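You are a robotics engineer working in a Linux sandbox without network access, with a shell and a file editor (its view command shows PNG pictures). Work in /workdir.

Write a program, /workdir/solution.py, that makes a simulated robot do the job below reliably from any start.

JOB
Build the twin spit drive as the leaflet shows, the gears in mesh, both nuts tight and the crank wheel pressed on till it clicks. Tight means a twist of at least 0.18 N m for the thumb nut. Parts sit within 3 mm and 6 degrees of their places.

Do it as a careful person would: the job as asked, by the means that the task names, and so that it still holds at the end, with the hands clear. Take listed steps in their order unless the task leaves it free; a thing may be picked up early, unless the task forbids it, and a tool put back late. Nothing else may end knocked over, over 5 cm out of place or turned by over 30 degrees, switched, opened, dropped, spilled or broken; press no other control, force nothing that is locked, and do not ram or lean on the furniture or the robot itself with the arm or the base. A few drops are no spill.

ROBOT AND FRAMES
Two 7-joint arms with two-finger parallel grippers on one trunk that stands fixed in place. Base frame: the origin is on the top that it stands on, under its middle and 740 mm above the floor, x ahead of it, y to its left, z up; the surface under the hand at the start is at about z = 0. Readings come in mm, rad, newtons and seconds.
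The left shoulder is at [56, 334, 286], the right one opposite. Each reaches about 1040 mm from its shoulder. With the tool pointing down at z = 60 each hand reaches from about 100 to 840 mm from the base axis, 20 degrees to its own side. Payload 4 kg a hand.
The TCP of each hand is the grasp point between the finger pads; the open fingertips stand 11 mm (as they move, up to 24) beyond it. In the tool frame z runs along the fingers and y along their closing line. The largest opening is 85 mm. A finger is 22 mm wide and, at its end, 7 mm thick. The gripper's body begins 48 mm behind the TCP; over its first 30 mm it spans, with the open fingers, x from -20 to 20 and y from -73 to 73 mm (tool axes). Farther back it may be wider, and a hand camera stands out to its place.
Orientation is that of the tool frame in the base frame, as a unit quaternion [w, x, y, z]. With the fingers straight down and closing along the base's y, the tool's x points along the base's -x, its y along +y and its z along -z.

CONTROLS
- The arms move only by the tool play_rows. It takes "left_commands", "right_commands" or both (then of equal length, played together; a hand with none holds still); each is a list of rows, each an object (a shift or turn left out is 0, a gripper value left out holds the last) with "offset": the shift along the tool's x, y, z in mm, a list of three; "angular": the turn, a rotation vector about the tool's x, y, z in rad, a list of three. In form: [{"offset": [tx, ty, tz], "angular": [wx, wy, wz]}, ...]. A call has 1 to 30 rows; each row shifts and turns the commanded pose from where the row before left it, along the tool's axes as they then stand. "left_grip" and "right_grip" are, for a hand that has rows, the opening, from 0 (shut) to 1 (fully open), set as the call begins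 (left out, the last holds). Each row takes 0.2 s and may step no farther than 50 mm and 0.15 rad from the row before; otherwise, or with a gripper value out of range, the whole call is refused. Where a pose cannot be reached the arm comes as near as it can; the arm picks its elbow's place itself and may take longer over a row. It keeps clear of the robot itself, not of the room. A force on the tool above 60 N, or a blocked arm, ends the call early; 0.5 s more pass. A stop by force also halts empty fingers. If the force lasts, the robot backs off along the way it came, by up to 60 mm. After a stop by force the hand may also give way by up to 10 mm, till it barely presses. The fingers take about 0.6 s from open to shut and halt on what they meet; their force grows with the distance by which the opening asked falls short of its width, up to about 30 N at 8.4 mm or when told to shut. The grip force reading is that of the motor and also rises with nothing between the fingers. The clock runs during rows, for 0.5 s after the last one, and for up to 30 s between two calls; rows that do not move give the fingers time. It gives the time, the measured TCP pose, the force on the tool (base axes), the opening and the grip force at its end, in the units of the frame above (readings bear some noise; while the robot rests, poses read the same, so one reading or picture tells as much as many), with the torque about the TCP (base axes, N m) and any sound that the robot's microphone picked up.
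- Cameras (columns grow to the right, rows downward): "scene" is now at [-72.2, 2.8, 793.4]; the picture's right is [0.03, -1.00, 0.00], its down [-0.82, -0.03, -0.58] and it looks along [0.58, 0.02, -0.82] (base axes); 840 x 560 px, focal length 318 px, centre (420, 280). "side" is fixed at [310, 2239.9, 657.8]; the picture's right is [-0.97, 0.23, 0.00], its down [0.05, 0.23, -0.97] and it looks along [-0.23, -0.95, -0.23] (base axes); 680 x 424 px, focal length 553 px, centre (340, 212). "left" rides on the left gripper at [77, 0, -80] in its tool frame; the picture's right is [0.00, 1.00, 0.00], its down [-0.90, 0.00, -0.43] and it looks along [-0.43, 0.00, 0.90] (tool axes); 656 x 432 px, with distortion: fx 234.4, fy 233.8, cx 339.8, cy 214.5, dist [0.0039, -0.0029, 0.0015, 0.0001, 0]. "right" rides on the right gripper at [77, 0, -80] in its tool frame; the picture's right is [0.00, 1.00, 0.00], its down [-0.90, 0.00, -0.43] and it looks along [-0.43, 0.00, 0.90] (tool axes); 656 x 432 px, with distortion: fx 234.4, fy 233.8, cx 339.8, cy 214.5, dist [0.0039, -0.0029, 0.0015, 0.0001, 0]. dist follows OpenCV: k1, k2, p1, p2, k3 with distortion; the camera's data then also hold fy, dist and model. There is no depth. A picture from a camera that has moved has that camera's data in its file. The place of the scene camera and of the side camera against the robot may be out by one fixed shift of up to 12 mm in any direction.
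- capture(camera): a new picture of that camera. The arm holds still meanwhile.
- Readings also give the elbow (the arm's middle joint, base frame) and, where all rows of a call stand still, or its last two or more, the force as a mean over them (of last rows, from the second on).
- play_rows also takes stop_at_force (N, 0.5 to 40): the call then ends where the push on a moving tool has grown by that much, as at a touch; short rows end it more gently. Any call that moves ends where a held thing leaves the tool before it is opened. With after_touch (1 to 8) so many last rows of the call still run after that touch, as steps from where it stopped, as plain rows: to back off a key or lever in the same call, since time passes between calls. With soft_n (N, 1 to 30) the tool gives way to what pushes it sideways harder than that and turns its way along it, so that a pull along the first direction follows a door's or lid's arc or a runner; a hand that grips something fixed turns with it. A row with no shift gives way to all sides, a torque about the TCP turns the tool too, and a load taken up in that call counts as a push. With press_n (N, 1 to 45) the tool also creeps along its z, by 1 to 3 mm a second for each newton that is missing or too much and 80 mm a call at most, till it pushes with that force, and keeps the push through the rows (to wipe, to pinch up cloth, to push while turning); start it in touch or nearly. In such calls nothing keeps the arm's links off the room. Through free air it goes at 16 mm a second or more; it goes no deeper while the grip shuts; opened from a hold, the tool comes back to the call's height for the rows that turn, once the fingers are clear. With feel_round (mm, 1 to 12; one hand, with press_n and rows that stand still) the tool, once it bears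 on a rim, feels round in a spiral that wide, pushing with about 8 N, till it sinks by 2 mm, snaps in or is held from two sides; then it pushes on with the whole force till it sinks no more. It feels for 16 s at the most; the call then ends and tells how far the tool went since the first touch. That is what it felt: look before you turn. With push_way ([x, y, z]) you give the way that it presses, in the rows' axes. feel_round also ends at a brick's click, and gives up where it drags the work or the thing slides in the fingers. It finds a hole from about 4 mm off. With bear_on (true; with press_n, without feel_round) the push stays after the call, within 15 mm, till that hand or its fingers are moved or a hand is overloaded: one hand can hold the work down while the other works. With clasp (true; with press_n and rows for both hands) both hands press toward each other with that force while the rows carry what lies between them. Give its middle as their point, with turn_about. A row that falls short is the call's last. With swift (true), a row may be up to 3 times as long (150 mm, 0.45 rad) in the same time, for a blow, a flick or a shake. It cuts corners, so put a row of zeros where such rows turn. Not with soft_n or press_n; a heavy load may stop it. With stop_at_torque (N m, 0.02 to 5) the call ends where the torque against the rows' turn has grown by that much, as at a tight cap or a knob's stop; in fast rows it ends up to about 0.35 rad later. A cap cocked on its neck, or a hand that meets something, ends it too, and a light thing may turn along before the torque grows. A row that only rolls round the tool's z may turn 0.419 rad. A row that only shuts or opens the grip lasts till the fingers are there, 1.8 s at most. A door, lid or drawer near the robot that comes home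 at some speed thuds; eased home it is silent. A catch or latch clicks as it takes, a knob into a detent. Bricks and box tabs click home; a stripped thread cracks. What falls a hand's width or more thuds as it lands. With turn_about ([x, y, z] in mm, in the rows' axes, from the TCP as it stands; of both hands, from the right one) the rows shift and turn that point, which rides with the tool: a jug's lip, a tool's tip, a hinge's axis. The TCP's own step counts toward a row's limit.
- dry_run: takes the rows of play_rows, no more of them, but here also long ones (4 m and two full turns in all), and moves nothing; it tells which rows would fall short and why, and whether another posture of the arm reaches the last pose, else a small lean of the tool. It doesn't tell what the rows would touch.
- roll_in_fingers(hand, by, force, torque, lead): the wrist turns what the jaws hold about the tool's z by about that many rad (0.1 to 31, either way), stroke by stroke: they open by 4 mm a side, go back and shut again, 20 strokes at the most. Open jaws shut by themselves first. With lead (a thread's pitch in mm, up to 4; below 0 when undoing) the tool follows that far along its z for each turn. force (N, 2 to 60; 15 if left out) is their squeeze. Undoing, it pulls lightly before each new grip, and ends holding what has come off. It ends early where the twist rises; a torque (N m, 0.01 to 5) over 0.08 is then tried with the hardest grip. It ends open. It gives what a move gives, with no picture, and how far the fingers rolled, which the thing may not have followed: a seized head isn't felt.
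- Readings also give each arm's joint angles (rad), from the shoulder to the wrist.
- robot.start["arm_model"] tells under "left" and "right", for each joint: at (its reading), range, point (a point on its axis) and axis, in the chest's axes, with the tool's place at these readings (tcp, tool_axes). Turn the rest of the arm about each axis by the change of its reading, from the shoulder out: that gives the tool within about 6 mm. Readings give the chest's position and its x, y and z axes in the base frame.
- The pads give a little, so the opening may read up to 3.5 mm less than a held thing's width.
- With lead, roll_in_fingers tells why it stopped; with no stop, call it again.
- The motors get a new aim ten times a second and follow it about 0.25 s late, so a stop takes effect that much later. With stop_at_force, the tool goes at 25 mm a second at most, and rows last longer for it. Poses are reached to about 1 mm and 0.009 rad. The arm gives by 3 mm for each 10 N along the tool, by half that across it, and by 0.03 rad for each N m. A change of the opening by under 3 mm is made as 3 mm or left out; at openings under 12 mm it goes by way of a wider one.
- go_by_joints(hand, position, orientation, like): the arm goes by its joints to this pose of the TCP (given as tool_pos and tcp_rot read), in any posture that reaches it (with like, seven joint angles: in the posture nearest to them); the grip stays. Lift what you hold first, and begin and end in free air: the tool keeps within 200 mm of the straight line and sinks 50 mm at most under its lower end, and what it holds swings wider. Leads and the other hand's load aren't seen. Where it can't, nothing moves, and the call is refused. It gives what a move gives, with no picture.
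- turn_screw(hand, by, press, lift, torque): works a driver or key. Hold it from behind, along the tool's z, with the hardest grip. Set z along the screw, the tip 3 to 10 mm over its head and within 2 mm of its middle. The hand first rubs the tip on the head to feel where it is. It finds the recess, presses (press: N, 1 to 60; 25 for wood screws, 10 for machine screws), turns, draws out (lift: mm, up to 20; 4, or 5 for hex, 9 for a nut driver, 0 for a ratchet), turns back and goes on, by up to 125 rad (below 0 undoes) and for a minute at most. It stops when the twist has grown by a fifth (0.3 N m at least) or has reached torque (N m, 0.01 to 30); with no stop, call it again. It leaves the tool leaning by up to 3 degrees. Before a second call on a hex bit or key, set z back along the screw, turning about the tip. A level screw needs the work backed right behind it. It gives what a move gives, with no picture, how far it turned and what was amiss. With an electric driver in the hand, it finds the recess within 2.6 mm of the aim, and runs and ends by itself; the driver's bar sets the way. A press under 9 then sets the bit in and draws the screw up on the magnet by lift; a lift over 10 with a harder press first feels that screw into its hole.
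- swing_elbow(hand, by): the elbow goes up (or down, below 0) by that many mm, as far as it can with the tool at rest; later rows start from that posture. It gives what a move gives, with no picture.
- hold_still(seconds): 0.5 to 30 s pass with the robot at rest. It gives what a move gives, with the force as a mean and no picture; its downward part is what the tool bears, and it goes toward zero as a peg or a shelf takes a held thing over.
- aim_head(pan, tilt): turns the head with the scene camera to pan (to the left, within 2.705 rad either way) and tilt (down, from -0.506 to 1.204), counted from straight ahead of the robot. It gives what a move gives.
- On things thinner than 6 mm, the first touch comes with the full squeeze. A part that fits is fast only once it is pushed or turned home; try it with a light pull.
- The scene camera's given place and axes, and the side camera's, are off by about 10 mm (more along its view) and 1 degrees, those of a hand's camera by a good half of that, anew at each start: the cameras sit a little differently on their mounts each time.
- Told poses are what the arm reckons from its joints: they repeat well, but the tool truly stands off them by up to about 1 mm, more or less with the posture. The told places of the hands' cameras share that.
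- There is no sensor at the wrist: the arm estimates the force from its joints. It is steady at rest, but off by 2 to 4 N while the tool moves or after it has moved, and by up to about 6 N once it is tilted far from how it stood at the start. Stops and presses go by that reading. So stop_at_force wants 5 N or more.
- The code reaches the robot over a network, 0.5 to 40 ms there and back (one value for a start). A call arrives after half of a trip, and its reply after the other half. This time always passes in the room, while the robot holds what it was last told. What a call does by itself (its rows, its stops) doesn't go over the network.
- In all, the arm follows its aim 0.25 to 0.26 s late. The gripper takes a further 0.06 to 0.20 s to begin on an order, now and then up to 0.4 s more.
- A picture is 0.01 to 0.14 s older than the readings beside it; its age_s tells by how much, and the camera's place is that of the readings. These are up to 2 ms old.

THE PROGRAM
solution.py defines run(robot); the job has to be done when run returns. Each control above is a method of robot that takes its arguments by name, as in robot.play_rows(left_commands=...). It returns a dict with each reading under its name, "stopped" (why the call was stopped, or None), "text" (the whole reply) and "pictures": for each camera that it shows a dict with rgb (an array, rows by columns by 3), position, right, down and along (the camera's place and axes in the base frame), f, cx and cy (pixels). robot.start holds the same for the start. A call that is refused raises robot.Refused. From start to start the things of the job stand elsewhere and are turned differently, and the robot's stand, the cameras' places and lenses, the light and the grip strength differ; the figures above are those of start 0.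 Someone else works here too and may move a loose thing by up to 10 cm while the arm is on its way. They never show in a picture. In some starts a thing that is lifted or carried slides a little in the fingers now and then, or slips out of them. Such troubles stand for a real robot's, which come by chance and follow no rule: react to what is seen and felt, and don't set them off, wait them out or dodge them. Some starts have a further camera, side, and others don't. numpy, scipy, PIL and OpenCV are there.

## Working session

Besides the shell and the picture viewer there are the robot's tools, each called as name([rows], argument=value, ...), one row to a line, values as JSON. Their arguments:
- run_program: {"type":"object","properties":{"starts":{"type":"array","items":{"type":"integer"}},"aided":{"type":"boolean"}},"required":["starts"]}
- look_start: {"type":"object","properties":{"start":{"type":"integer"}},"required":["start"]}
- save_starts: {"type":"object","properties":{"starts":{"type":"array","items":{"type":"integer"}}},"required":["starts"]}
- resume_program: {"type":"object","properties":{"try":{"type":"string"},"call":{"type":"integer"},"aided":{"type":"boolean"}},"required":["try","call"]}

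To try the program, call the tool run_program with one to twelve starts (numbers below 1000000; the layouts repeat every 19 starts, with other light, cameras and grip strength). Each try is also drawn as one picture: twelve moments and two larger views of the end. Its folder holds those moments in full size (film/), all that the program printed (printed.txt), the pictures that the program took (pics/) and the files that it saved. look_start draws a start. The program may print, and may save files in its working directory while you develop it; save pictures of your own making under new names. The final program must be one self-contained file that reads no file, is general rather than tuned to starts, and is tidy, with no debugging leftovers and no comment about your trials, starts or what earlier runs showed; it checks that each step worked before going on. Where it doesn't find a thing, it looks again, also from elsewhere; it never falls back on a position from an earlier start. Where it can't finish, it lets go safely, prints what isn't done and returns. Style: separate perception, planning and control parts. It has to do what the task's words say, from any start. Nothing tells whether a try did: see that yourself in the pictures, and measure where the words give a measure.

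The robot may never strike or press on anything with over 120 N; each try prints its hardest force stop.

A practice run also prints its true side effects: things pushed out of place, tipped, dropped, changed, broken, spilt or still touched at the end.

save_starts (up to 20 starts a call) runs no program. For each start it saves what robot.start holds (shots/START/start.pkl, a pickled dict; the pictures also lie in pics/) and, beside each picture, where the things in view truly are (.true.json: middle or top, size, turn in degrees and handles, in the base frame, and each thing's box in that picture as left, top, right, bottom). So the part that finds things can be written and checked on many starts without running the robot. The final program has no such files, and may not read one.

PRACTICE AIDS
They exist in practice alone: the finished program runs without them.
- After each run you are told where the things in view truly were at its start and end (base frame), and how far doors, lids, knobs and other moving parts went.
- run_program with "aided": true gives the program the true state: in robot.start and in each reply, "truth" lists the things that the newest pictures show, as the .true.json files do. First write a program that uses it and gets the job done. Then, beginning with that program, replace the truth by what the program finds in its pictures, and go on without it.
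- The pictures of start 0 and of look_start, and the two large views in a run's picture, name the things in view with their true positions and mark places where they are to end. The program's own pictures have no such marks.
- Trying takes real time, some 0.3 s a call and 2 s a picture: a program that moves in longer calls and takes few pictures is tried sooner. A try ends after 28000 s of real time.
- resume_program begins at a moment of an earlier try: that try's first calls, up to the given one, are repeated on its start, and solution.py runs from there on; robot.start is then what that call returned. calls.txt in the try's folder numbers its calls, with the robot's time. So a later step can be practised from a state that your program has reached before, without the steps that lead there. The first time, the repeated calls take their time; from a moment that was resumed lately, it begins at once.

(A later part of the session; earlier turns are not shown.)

View /workdir/v/layouts.png

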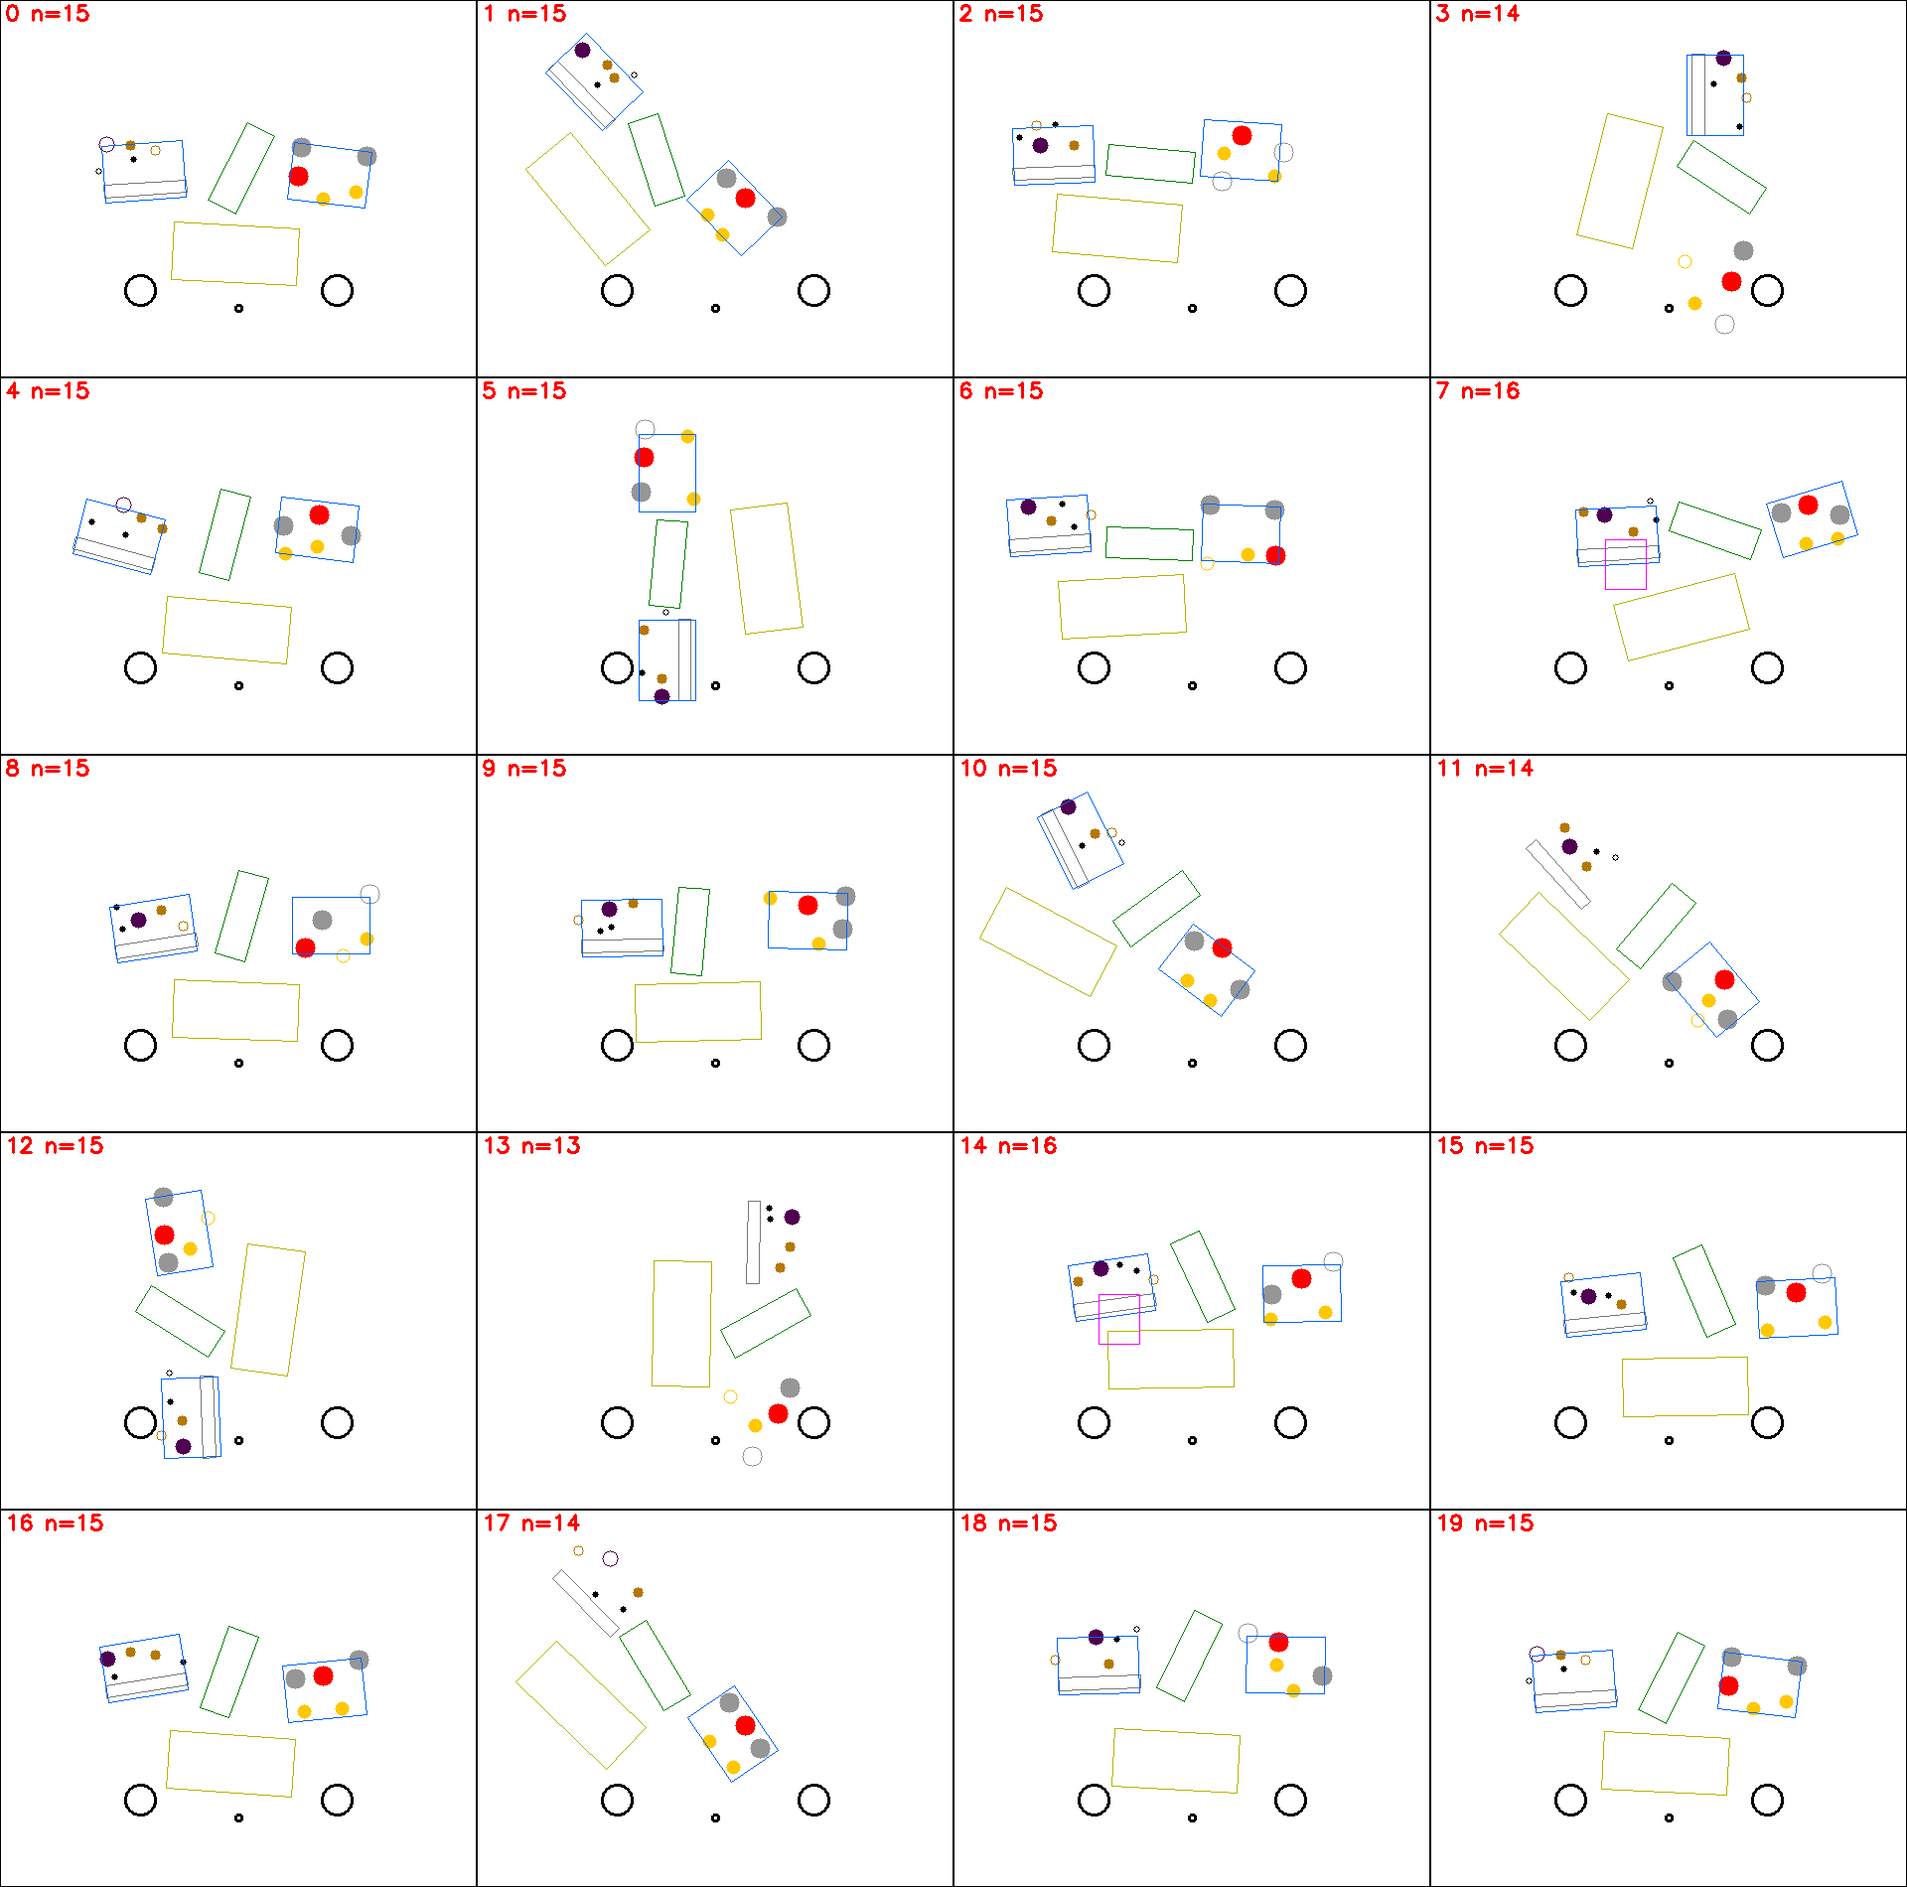

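View /workdir/v/leaf11.png

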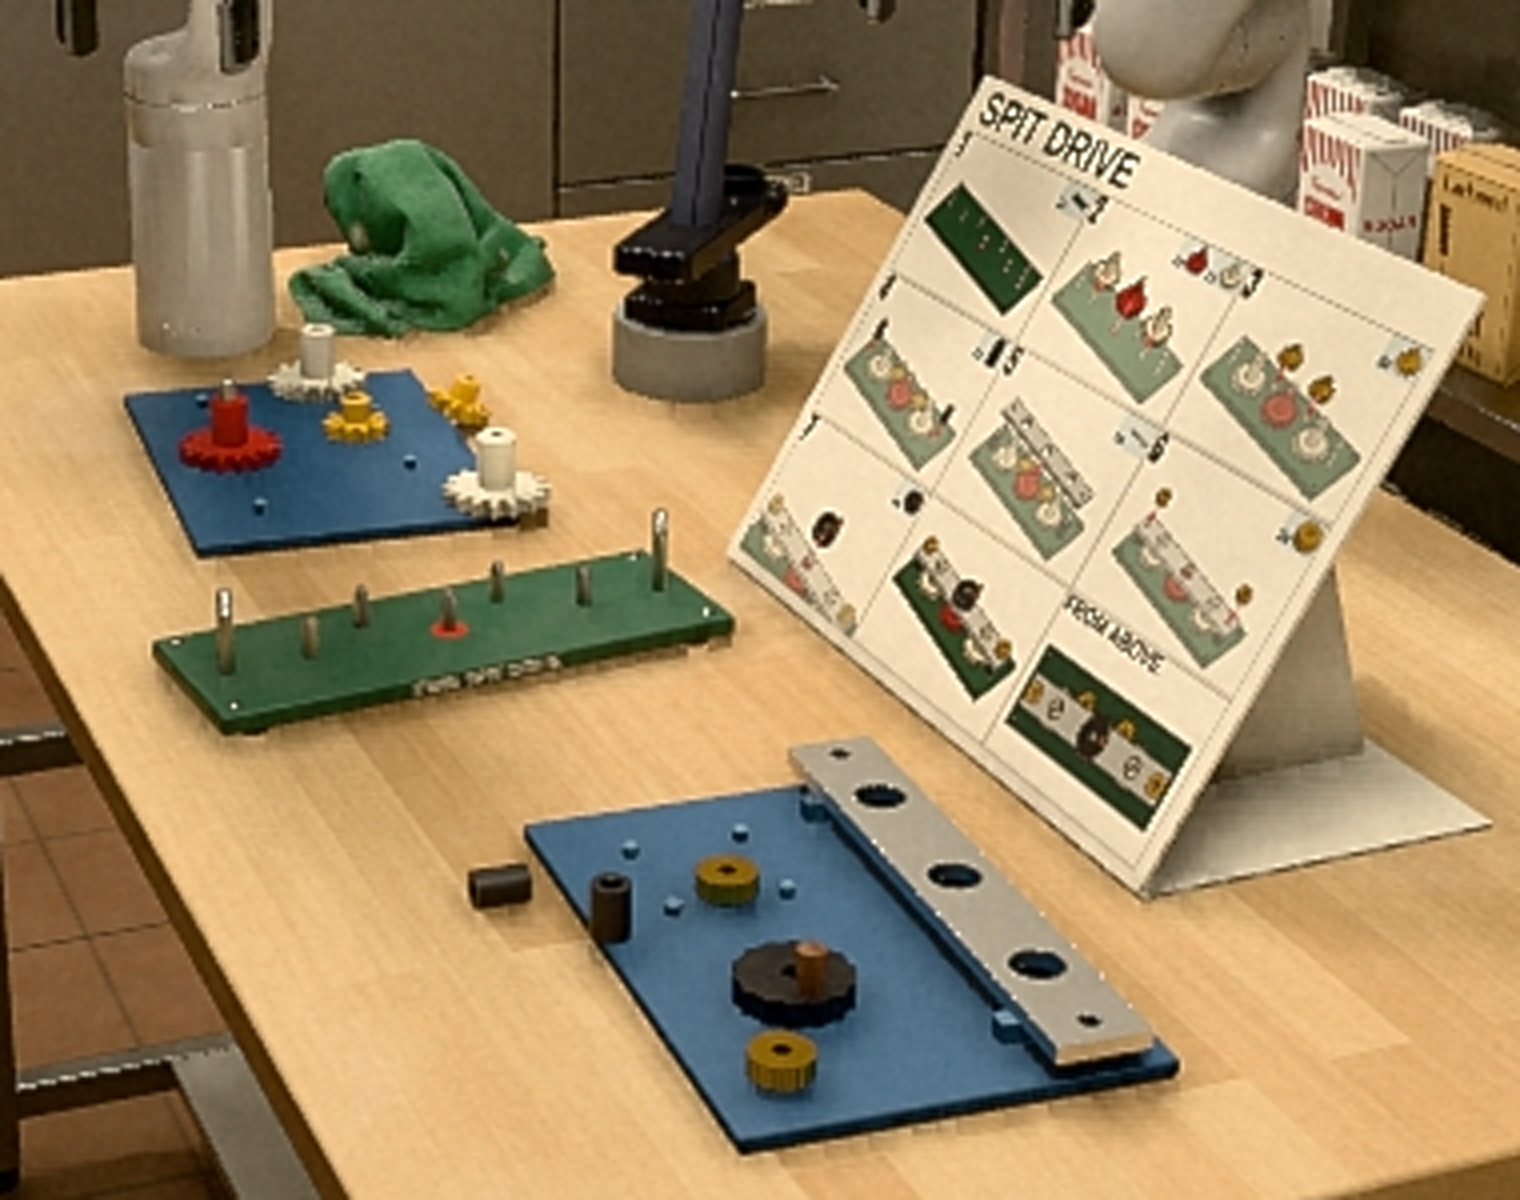

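```bash
cd /workdir; mkdir -p dev; cat > dev/explib.py <<'E'
import numpy as np, pickle, cv2
from scipy.spatial.transform import Rotation as Rot
def q2R(q): return Rot.from_quat([q[1],q[2],q[3],q[0]]).as_matrix()
def R2q(R):
    q=Rot.from_matrix(R).as_quat(); return [float(q[3]),float(q[0]),float(q[1]),float(q[2])]
DOWN=np.diag([-1.,1,-1])
def down(yaw=0,pitch=0,roll=0):
    return Rot.from_euler('z',yaw,degrees=True).as_matrix()@Rot.from_euler('y',pitch,degrees=True).as_matrix()@Rot.from_euler('x',roll,degrees=True).as_matrix()@DOWN
class X:
    def __init__(s,robot):
        s.r=robot; s.last=robot.start; s.shots=[]
    def pose(s,h): return np.array(s.last[h+'_tool_pos']),q2R(s.last[h+'_tcp_rot'])
    def rows(s,h,p,R,step=40,ang=.14):
        p0,R0=s.pose(h); p=np.array(p,float)
        rv=Rot.from_matrix(R0.T@R).as_rotvec()
        n=int(max(1,np.ceil(np.linalg.norm(p-p0)/step),np.ceil(np.linalg.norm(rv)/ang)))
        out=[];Rc=R0
        for i in range(n):
            out.append({'offset':(Rc.T@(p-p0)/n).tolist(),'angular':(rv/n).tolist()})
            Rc=Rc@Rot.from_rotvec(rv/n).as_matrix()
        return out
    def move(s,h,p,R,grip=None,step=40,**k):
        rows=s.rows(h,p,R,step)
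        for i in range(0,len(rows),30):
            a={h+'_commands':rows[i:i+30]}
            if grip is not None:a[h+'_grip']=grip
            s.last=s.r.play_rows(**a,**k)
        print('move',h,np.round(p,1),'->',s.last[h+'_tool_pos'],s.last['stopped'],s.last[h+'_joint angles'],s.last[h+'_force'])
        return s.last
    def snap(s,cam,tag=''):
        r=s.r.capture(camera=cam)
        s.shots.append((tag,cam,r))
        return r
    def save(s,name='shots.pkl'):
        pickle.dump(s.shots,open(name,'wb'))
    def lookat(s,h,pt,dist,R,**k):
        along=R@np.array([-.43,0,.9]);along/=np.linalg.norm(along)
        cam=np.array(pt)-along*dist
        return s.move(h,cam-R@np.array([77,0,-80.]),R,**k)
E
cat > dev/e1.py <<'E'
def run(robot):
    x=X(robot)
    print(robot.start.get('truth'))
    r=x.move('right',[400,-150,330],down(0))
    print(r['text']); print(r.keys(), list(r['pictures']))
    x.move('left',[480,100,330],down(90))
    x.move('right',[400,-350,330],down(0))
    print(robot.dry_run(left_commands=x.rows('left',[480,100,330],down(175)))['text'])
    x.move('left',[480,100,330],down(175))
    for y,z,d in [(10,140,290),(110,190,170),(-90,190,170),(110,80,170),(-90,80,170),(10,60,170)]:
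        px=262-z*0.55
        x.lookat('left',[px,y,z],d,down(177,-25))
        r=x.snap('left')
    print(r['text']); print(r.keys())
    x.move('left',[480,100,330],down(175))
    x.save()
E
cat dev/explib.py dev/e1.py > solution.py
```

```text
(no output)
```

run_program(starts=[0], aided=true)

```text
start 0: the program ran to its end; ended at 22 s after 18 calls; force stops 0; side effects: none; picture: runs/002_start0/film.png
truly, at the start (base frame, mm): spit drive plate middle [468.0, -11.0, 30.0], turned 153.0 degrees; spit gear middle [507.0, -431.0, 31.0], turned 54.0 degrees; idler gear middle [387.0, -394.0, 22.0], turned -124.0 degrees; drive gear middle [442.0, -201.0, 35.0], turned 113.0 degrees; idler gear middle [365.0, -286.0, 22.0], turned 129.0 degrees; spit gear middle [539.0, -212.0, 31.0], turned -178.0 degrees; spacer sleeve middle [460.0, 468.0, 9.0], turned -179.0 degrees; spacer sleeve middle [497.0, 351.0, 23.0], turned -144.0 degrees; bearing bridge middle [399.0, 312.0, 24.0], turned 94.0 degrees; thumb nut middle [528.0, 278.0, 18.0], turned -159.0 degrees; thumb nut middle [546.0, 362.0, 17.0], turned 159.0 degrees; crank wheel middle [550.0, 443.0, 25.0], turned 4.0 degrees; spit drive leaflet middle [181.0, 11.0, 133.0], turned 87.0 degrees; bridge board middle [457.0, 316.0, 10.0], turned 94.0 degrees; gear board middle [444.0, -306.0, 9.0], turned 83.0 degrees
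truly, at the end (base frame, mm): spit drive plate middle [468.0, -11.0, 30.0], turned 153.0 degrees; spit gear middle [507.0, -431.0, 31.0], turned 54.0 degrees; idler gear middle [387.0, -394.0, 22.0], turned -124.0 degrees; drive gear middle [442.0, -201.0, 35.0], turned 113.0 degrees; idler gear middle [365.0, -286.0, 22.0], turned 129.0 degrees; spit gear middle [539.0, -212.0, 31.0], turned -178.0 degrees; spacer sleeve middle [460.0, 468.0, 9.0], turned -179.0 degrees; spacer sleeve middle [497.0, 351.0, 23.0], turned -144.0 degrees; bearing bridge middle [399.0, 312.0, 24.0], turned 94.0 degrees; thumb nut middle [528.0, 278.0, 18.0], turned -159.0 degrees; thumb nut middle [546.0, 362.0, 17.0], turned 159.0 degrees; crank wheel middle [550.0, 443.0, 25.0], turned 4.0 degrees; gear board middle [444.0, -306.0, 9.0], turned 83.0 degrees; bridge board middle [457.0, 316.0, 10.0], turned 94.0 degrees; spit drive leaflet middle [181.0, 11.0, 133.0], turned 87.0 degrees; green t-shirt middle [310.0, -633.0, 32.0], its own corners (two of the hem, then the upper outer ends) [[305.0, -554.0, 1.0], [314.0, -626.0, 1.0], [211.0, -682.0, 1.0], [386.0, -578.0, 1.0]], the middle of its top edge [287.0, -717.0, 5.0], 20% lying open
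orce: [0.2, -0.4, -0.1]
left_moment: [0.08, 0.03, -0.01]
left_grip_width: 85.3
left_finger_force: 0.1
left_joint angles: [-0.859, 0.555, -1.487, 1.539, 0.553, 1.552, 2.515]
left_elbow: [192.8, 500.9, 646.9]
right_tool_pos: [400.2, -150.0, 330.3]
right_tcp_rot: [0.0, 0.0, 1.0, 0.002]
right_force: [-0.4, -1.2, -1.1]
right_moment: [0.23, 0.1, 0.11]
right_grip_width: 85.3
right_finger_force: 0.0
right_joint angles: [0.354, 0.188, -0.155, 1.576, 0.026, 1.379, 2.628]
right_elbow: [135.0, -308.1, 699.0]
right joints allow a turn about the tool's z of: [5.76, -0.524]
chest position: [-0.1, -0.1, 285.8]
chest axes: [[1.0, 0.0, 0.0], [0.0, 1.0, 0.0], [0.0, 0.0, 1.0]]
head pan, tilt: [0.031, 0.958]
dict_keys(['stopped', 'text', 'clock', 'left_tool_pos', 'left_tcp_rot', 'left_force', 'left_moment', 'left_grip_width', 'left_finger_force', 'left_joint angles', 'left_elbow', 'right_tool_pos', 'right_tcp_rot', 'right_force', 'right_moment', 'right_grip_width', 'right_finger_force', 'right_joint angles', 'right_elbow', "right joints allow a turn about the tool's z of", 'chest position', 'chest axes', 'head pan, tilt', 'truth', 'pictures']) []
move left [480 100 330] -> [479.5, 99.6, 329.6] None [0.028, 0.532, -0.845, 1.248, 0.393, 1.529, 0.752] [3.0, 0.9, -0.1]
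move right [ 400 -350  330] -> [400.8, -350.2, 330.7] None [-0.873, 0.161, -0.935, 1.677, 0.131, 1.37, 3.058] [-1.0, 1.0, 0.7]
every row is in reach
move left [480 100 330] -> [480.4, 99.7, 330.2] None [0.199, 0.456, -0.494, 1.251, 0.204, 1.487, -0.583] [-0.9, -0.4, -0.3]
move left [305.1   3.7 284.4] -> [305.1, 4.2, 283.0] None [0.389, 0.569, -0.576, 1.351, -0.031, 1.588, -0.881] [0.2, 0.3, -0.2]
move left [185.1 108.6 258.1] -> [185.8, 108.2, 257.4] None [0.201, 0.223, -0.623, 1.925, -0.178, 1.346, -0.716] [-0.5, -0.2, 0.0]
move left [185.1 -91.4 258.1] -> [183.6, -91.3, 257.8] None [0.665, 0.593, -0.627, 1.415, -0.066, 1.401, -1.161] [0.8, -1.1, 1.8]
move left [245.6 108.6 148.1] -> [246.2, 108.5, 148.7] None [0.204, 0.531, -0.585, 1.951, 0.002, 1.077, -0.717] [-2.5, -0.2, 1.1]
move left [245.6 -91.4 148.1] -> [246.0, -91.4, 147.4] None [0.621, 0.784, -0.552, 1.452, 0.007, 1.222, -1.031] [-0.2, 0.4, 0.3]
move left [256.6   8.6 128.1] -> [256.1, 9.9, 128.5] None [0.422, 0.684, -0.553, 1.74, 0.005, 1.084, -0.871] [0.8, -1.4, 0.4]
taken
dict_keys(['stopped', 'text', 'taken', 'truth', 'pictures'])
move left [480 100 330] -> [480.9, 97.1, 330.9] None [0.222, 0.459, -0.478, 1.241, 0.211, 1.496, -0.583] [0.0, 0.9, 0.5]
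```

```bash
cd /workdir; ls -R runs/002_start0 | head -50; cat runs/002_start0/calls.txt; python3 -c "
import pickle,cv2,numpy as np
S=pickle.load(open('runs/002_start0/shots.pkl','rb'))
ims=[s[2]['pictures']['left']['rgb'][...,::-1] for s in S]
cv2.imwrite('v/a.png',np.vstack([np.hstack(ims[i*3:i*3+3]) for i in range(2)]))
"
```

```text
runs/002_start0:
calls.txt
film
film.png
pics
printed.txt
shots.pkl
solution.py

runs/002_start0/film:
00_0s.png
01_0s.png
02_7s.png
03_7s.png
04_7s.png
05_13s.png
06_13s.png
07_19s.png
08_19s.png
09_19s.png
10_22s.png
11_22s.png

runs/002_start0/pics:
000_left.json
000_left.png
000_right.json
000_right.png
000_scene.json
000_scene.png
000_side.json
000_side.png
008_left.json
008_left.png
011_left.json
011_left.png
013_left.json
013_left.png
015_left.json
015_left.png
018_left.json
018_left.png
020_left.json
020_left.png
1 1.2 s play_rows
2 4.1 s play_rows
3 6.9 s play_rows
4 6.9 s dry_run
5 9.6 s play_rows
6 11.6 s play_rows
7 11.6 s capture
8 13.2 s play_rows
9 13.2 s capture
10 14.9 s play_rows
11 14.9 s capture
12 16.8 s play_rows
13 16.9 s capture
14 18.5 s play_rows
15 18.6 s capture
16 19.7 s play_rows
17 19.7 s capture
18 22.0 s play_rows
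```

View /workdir/v/a.png

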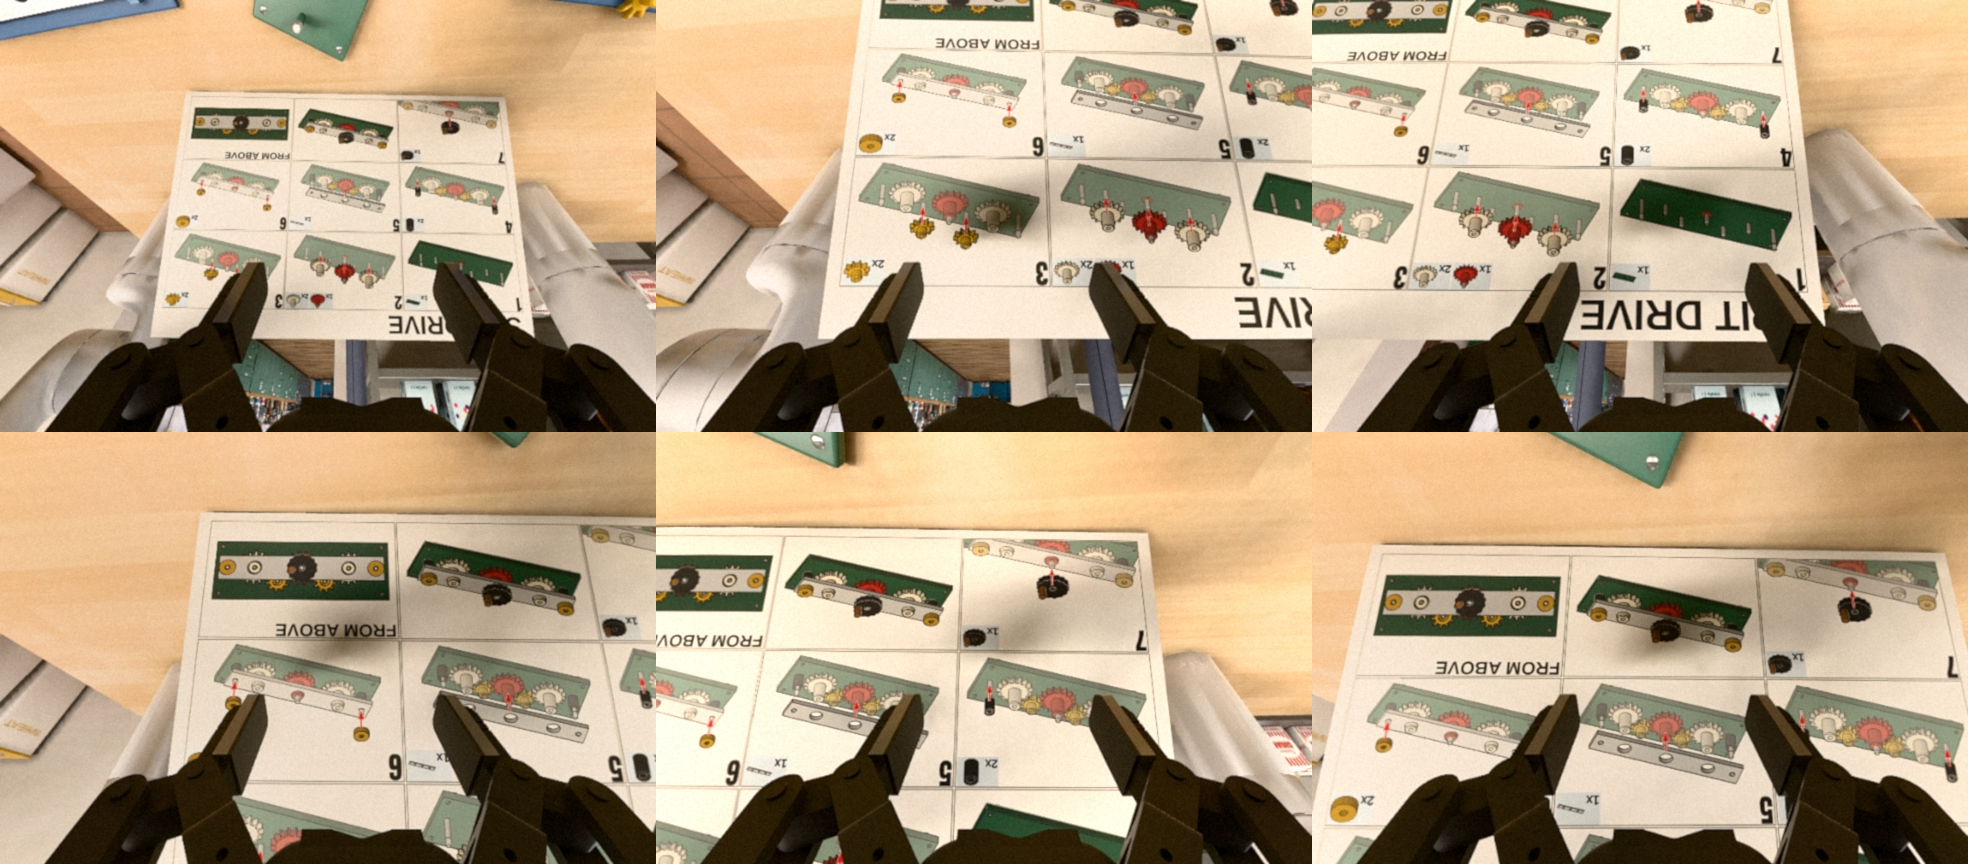

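```bash
cd /workdir; cat > dev/e2.py <<'E'
def run(robot):
    x=X(robot)
    T=robot.start['truth']
    if isinstance(T,dict):T=T['things']
    print(T)
    g=lambda n:[t for t in T if t['name']==n]
    def up(h):
        p,R=x.pose(h); x.move(h,[p[0],p[1],max(p[2],150)],R)
    def look(h,name,c,zt,yaws,dx=0):
        for yw in yaws:
            R=down(yw)
            p=np.array([c[0],c[1],zt])-R@np.array([dx,0,0])
            x.move(h,p,R)
            x.snap(h,(name,c,x.last))
    x.move('left',[480,330,250],down(0))
    pl=g('spit drive plate')[0];a=np.radians(pl['yaw']);u=np.array([np.cos(a),np.sin(a),0]);c=np.array(pl['centre'])
    x.move('right',[c[0],c[1],200],down(70))
    for s in(-120,-60,0,60,120):
        look('right','plate',c+u*s,85,[70],dx=25)
    look('right','plate',c,160,[70,120],dx=40)
    look('right','plate',c,85,[120,170],dx=25)
    up('right')
    for n in['drive gear','spit gear','idler gear']:
        t=g(n)[0]
        look('right',n,t['centre'],t['foot_top_z'][1]+15,[30],dx=10)
        look('right',n,t['centre'],t['foot_top_z'][1]+15,[30,120],dx=70)
        up('right')
    x.move('right',[420,-300,250],down(30))
    for n in['crank wheel','thumb nut','spacer sleeve','bearing bridge']:
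        t=g(n)[0]
        up('left')
        look('left',n,t['centre'],60,[0],dx=10)
        look('left',n,t['centre'],60,[0,70],dx=70)
    up('left')
    x.save()
E
cat dev/explib.py dev/e2.py > solution.py
```

```text
(no output)
```

run_program(starts=[16], aided=true)

```text
start 16: the program ran to its end; ended at 65 s after 72 calls; force stops 0; side effects: none; picture: runs/003_start16/film.png
truly, at the start (base frame, mm): spit drive plate middle [488.0, 31.0, 30.0], turned -20.0 degrees; spit gear middle [529.0, -404.0, 31.0], turned 41.0 degrees; idler gear middle [366.0, -349.0, 23.0], turned -137.0 degrees; drive gear middle [476.0, -284.0, 35.0], turned 96.0 degrees; idler gear middle [356.0, -222.0, 22.0], turned -27.0 degrees; spit gear middle [466.0, -192.0, 31.0], turned 96.0 degrees; spacer sleeve middle [523.0, 184.0, 23.0], turned -116.0 degrees; spacer sleeve middle [472.0, 416.0, 23.0], turned 101.0 degrees; bearing bridge middle [443.0, 307.0, 24.0], turned 99.0 degrees; thumb nut middle [554.0, 362.0, 17.0], turned -35.0 degrees; thumb nut middle [546.0, 278.0, 17.0], turned 22.0 degrees; crank wheel middle [533.0, 437.0, 27.0], turned -53.0 degrees; bridge board middle [500.0, 316.0, 10.0], turned 99.0 degrees; gear board middle [427.0, -290.0, 9.0], turned 96.0 degrees; spit drive leaflet middle [180.0, 24.0, 133.0], turned 86.0 degrees
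truly, at the end (base frame, mm): spit drive plate middle [488.0, 31.0, 30.0], turned -20.0 degrees; spit gear middle [529.0, -404.0, 31.0], turned 41.0 degrees; idler gear middle [366.0, -349.0, 23.0], turned -137.0 degrees; drive gear middle [476.0, -284.0, 35.0], turned 96.0 degrees; idler gear middle [356.0, -222.0, 22.0], turned -27.0 degrees; spit gear middle [466.0, -192.0, 31.0], turned 96.0 degrees; spacer sleeve middle [523.0, 184.0, 23.0], turned -116.0 degrees; spacer sleeve middle [472.0, 416.0, 23.0], turned 101.0 degrees; bearing bridge middle [443.0, 307.0, 24.0], turned 99.0 degrees; thumb nut middle [554.0, 362.0, 17.0], turned -35.0 degrees; thumb nut middle [546.0, 278.0, 17.0], turned 22.0 degrees; crank wheel middle [533.0, 437.0, 27.0], turned -53.0 degrees; bridge board middle [500.0, 316.0, 10.0], turned 99.0 degrees; gear board middle [427.0, -290.0, 9.0], turned 96.0 degrees; heater guard middle [355.0, 292.0, -170.0], turned 90.0 degrees; plate board middle [305.0, 210.0, -177.0], turned 90.0 degrees
  51. ] -> [357.8, -295.1, 50.3] None [-0.579, 1.768, -2.04, 2.299, 1.401, 2.049, 3.061] [0.0, 0.0, -0.5]
move right [ 357.8 -295.1  150. ] -> [356.8, -294.8, 150.7] None [-0.585, 1.491, -2.173, 2.185, 1.134, 2.002, 3.056] [-0.3, 0.3, 0.7]
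move right [ 420 -300  250] -> [420.8, -300.3, 250.3] None [-0.756, 1.061, -1.934, 1.81, 0.977, 1.756, 2.457] [0.4, 0.0, 0.6]
move left [479.5 329.8 249.7] -> [479.5, 329.8, 249.8] None [-0.632, 0.475, -0.932, 1.644, 0.4, 1.227, 2.756] [1.5, 1.0, -0.4]
move left [543. 437.  60.] -> [544.2, 437.5, 60.1] None [-0.641, 0.867, -0.712, 1.637, 0.682, 0.904, 2.806] [0.3, 2.1, 0.4]
move left [603. 437.  60.] -> [603.2, 437.0, 60.5] None [-0.56, 0.956, -0.702, 1.414, 0.675, 1.016, 2.85] [1.4, -0.1, 1.7]
move left [556.9 502.8  60. ] -> [556.8, 502.8, 60.1] None [-0.586, 0.831, -0.424, 1.534, 0.408, 0.862, 1.936] [0.6, 0.1, -0.2]
move left [556.8 502.8 150. ] -> [556.4, 502.4, 150.0] None [-0.614, 0.707, -0.482, 1.447, 0.347, 1.068, 1.988] [1.9, 2.9, 0.9]
move left [564. 362.  60.] -> [564.5, 361.8, 60.2] None [-0.471, 0.883, -0.705, 1.595, 0.677, 0.929, 2.66] [1.4, 1.6, 1.3]
move left [624. 362.  60.] -> [623.4, 362.4, 59.4] None [-0.415, 0.981, -0.705, 1.361, 0.667, 1.044, 2.742] [0.2, 2.1, 0.6]
move left [577.9 427.8  60. ] -> [578.0, 428.0, 60.2] None [-0.435, 0.829, -0.419, 1.534, 0.407, 0.857, 1.782] [0.5, 2.7, 1.2]
move left [578. 428. 150.] -> [578.0, 427.6, 150.4] None [-0.463, 0.705, -0.475, 1.445, 0.346, 1.066, 1.834] [0.1, 1.6, 0.2]
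move left [533. 184.  60.] -> [533.1, 184.1, 59.6] None [-0.115, 0.864, -0.696, 1.637, 0.67, 0.901, 2.297] [0.9, 1.2, -1.6]
move left [593. 184.  60.] -> [592.7, 183.8, 59.8] None [-0.103, 0.955, -0.698, 1.417, 0.661, 1.009, 2.4] [-0.3, 0.9, -0.4]
move left [546.9 249.8  60. ] -> [547.8, 250.1, 61.4] None [-0.084, 0.771, -0.4, 1.658, 0.403, 0.791, 1.415] [0.9, 1.9, -0.1]
move left [547.8 250.1 150. ] -> [546.6, 249.6, 149.3] None [-0.124, 0.639, -0.466, 1.574, 0.333, 1.004, 1.475] [1.6, 0.8, 2.3]
move left [453. 307.  60.] -> [454.0, 307.3, 60.0] None [-0.421, 0.705, -0.691, 1.997, 0.7, 0.689, 2.429] [0.6, 1.1, -0.1]
move left [513. 307.  60.] -> [512.1, 307.2, 58.7] None [-0.389, 0.798, -0.693, 1.791, 0.679, 0.815, 2.491] [0.0, 2.2, 1.2]
move left [466.9 372.8  60. ] -> [467.9, 373.0, 60.7] None [-0.379, 0.642, -0.389, 1.953, 0.405, 0.62, 1.649] [1.5, 1.2, -1.6]
move left [467.9 373.  150. ] -> [467.3, 372.5, 150.5] None [-0.461, 0.478, -0.496, 1.862, 0.293, 0.867, 1.745] [-0.7, 1.1, 0.2]
```

```bash
cd /workdir; head -c 5000 runs/003_start16/printed.txt | tail -c 2800; python3 -c "
import pickle,cv2,numpy as np
S=pickle.load(open('runs/003_start16/shots.pkl','rb'))
print(len(S))
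ims=[s[2]['pictures'][s[1]]['rgb'][...,::-1] for s in S]
cv2.imwrite('v/a.png',np.vstack([np.hstack(ims[i*3:i*3+3]) for i in range(3)]))
cv2.imwrite('v/b.png',np.vstack([np.hstack(ims[i*3:i*3+3]) for i in range(3,6)]))
cv2.imwrite('v/c.png',np.vstack([np.hstack(ims[i*3:i*3+3]) for i in range(6,10)]))
"
```

```text
-0.2]
move right [488.  31. 200.] -> [488.4, 31.2, 200.8] None [0.192, 1.012, -1.288, 1.197, 0.948, 1.545, 3.067] [0.1, 0.3, 1.3]
move right [383.8  95.5  85. ] -> [383.3, 95.5, 83.0] None [0.367, 1.11, -1.185, 1.47, 1.058, 1.279, 2.695] [0.2, -1.5, 1.0]
move right [440.2  75.   85. ] -> [440.2, 75.0, 84.9] None [0.288, 1.136, -1.185, 1.375, 1.047, 1.311, 2.855] [-0.6, -0.6, 0.5]
move right [496.6  54.5  85. ] -> [497.6, 54.4, 85.1] None [0.241, 1.173, -1.182, 1.246, 1.052, 1.365, 3.014] [-2.2, -0.5, 0.3]
move right [552.9  34.   85. ] -> [552.9, 33.6, 85.9] None [0.176, 1.388, -1.553, 1.117, 1.401, 1.632, 3.068] [-1.0, 0.3, 1.0]
move right [609.3  13.4  85. ] -> [560.7, 29.5, 84.6] None [0.199, 1.545, -1.866, 1.107, 1.693, 1.841, 3.065] [-0.6, 0.4, -0.1]
move right [501.7  68.6 160. ] -> [501.8, 68.4, 160.3] None [0.274, 1.337, -1.726, 1.112, 1.433, 1.812, 2.936] [-1.5, -0.3, 0.2]
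move right [468.   65.6 160. ] -> [495.4, 68.5, 160.0] None [0.29, 1.407, -1.866, 1.134, 1.546, 1.904, 3.056] [-0.1, -0.4, -1.3]
move right [475.5  52.7  85. ] -> [495.6, 67.4, 158.9] None [0.293, 1.429, -1.904, 1.141, 1.581, 1.932, 3.051] [0.2, -0.2, -1.1]
move right [463.4  35.3  85. ] -> [495.7, 67.2, 158.7] None [0.293, 1.429, -1.904, 1.141, 1.581, 1.932, 3.051] [0.2, -0.1, -1.1]
move right [495.7  67.2 158.7] -> [495.7, 67.2, 158.7] None [0.293, 1.429, -1.904, 1.141, 1.581, 1.932, 3.051] [0.2, -0.1, -1.1]
move right [ 484.7 -279.    75. ] -> [485.0, -278.7, 75.8] None [-0.6, 1.457, -1.737, 1.857, 1.412, 1.7, 2.389] [0.5, 0.7, 0.0]
move right [ 536.6 -249.    75. ] -> [537.2, -250.0, 75.1] None [-0.492, 1.459, -1.709, 1.662, 1.443, 1.698, 2.48] [-1.0, -1.0, 0.2]
move right [ 441.  -223.4   75. ] -> [488.8, -236.6, 74.4] None [-0.415, 1.691, -2.007, 1.829, 1.581, 2.021, 3.061] [-1.3, -1.1, 1.2]
move right [ 488.8 -236.6  150. ] -> [488.9, -236.7, 150.8] None [-0.415, 1.506, -2.04, 1.749, 1.414, 2.019, 3.06] [-0.1, 0.2, -1.7]
move right [ 537.7 -399.    66. ] -> [538.3, -397.9, 66.1] None [-0.803, 1.471, -1.695, 1.67, 1.457, 1.684, 2.784] [0.6, -0.5, 1.7]
move right [ 589.6 -369.    66. ] -> [589.1, -369.9, 64.7] None [-0.672, 1.473, -1.676, 1.491, 1.48, 1.682, 2.838] [0.6, -1.6, 0.7]
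move right [ 494.  -343.4   66. ] -> [571.2, -364.9, 65.6] None [-0.668, 1.583, -1.836, 1.566, 1.585, 1.831, 3.06] [0.1, 1.6, 0.7]
move right [ 571.2 -364.9  150. ] -> [570.8, -364.7, 149.5] None [-0.602, 1.531, -2.051, 1.489, 1.571, 2.051, 3.058] [-0.8, -0.1, -1.7]
move right [ 374.7 -344.    51. ] -> [374.4, -344.8, 50.2] None [-0.845, 1.497, -1.758, 2.255, 1.401, 1.672, 2.248] [1.5, -0.7, -0.4]
move right [ 426.6 -314.    51. ] -> [427.2, -313.1, 51.2] None [-0.73, 1.499, -1.728, 2.07, 1.422, 1.676, 2.314] [0.2, 0.9, -1.1]
move right [ 331.  -288.4   51. ] -> [357.8, -295.1, 50.3] None [30
```

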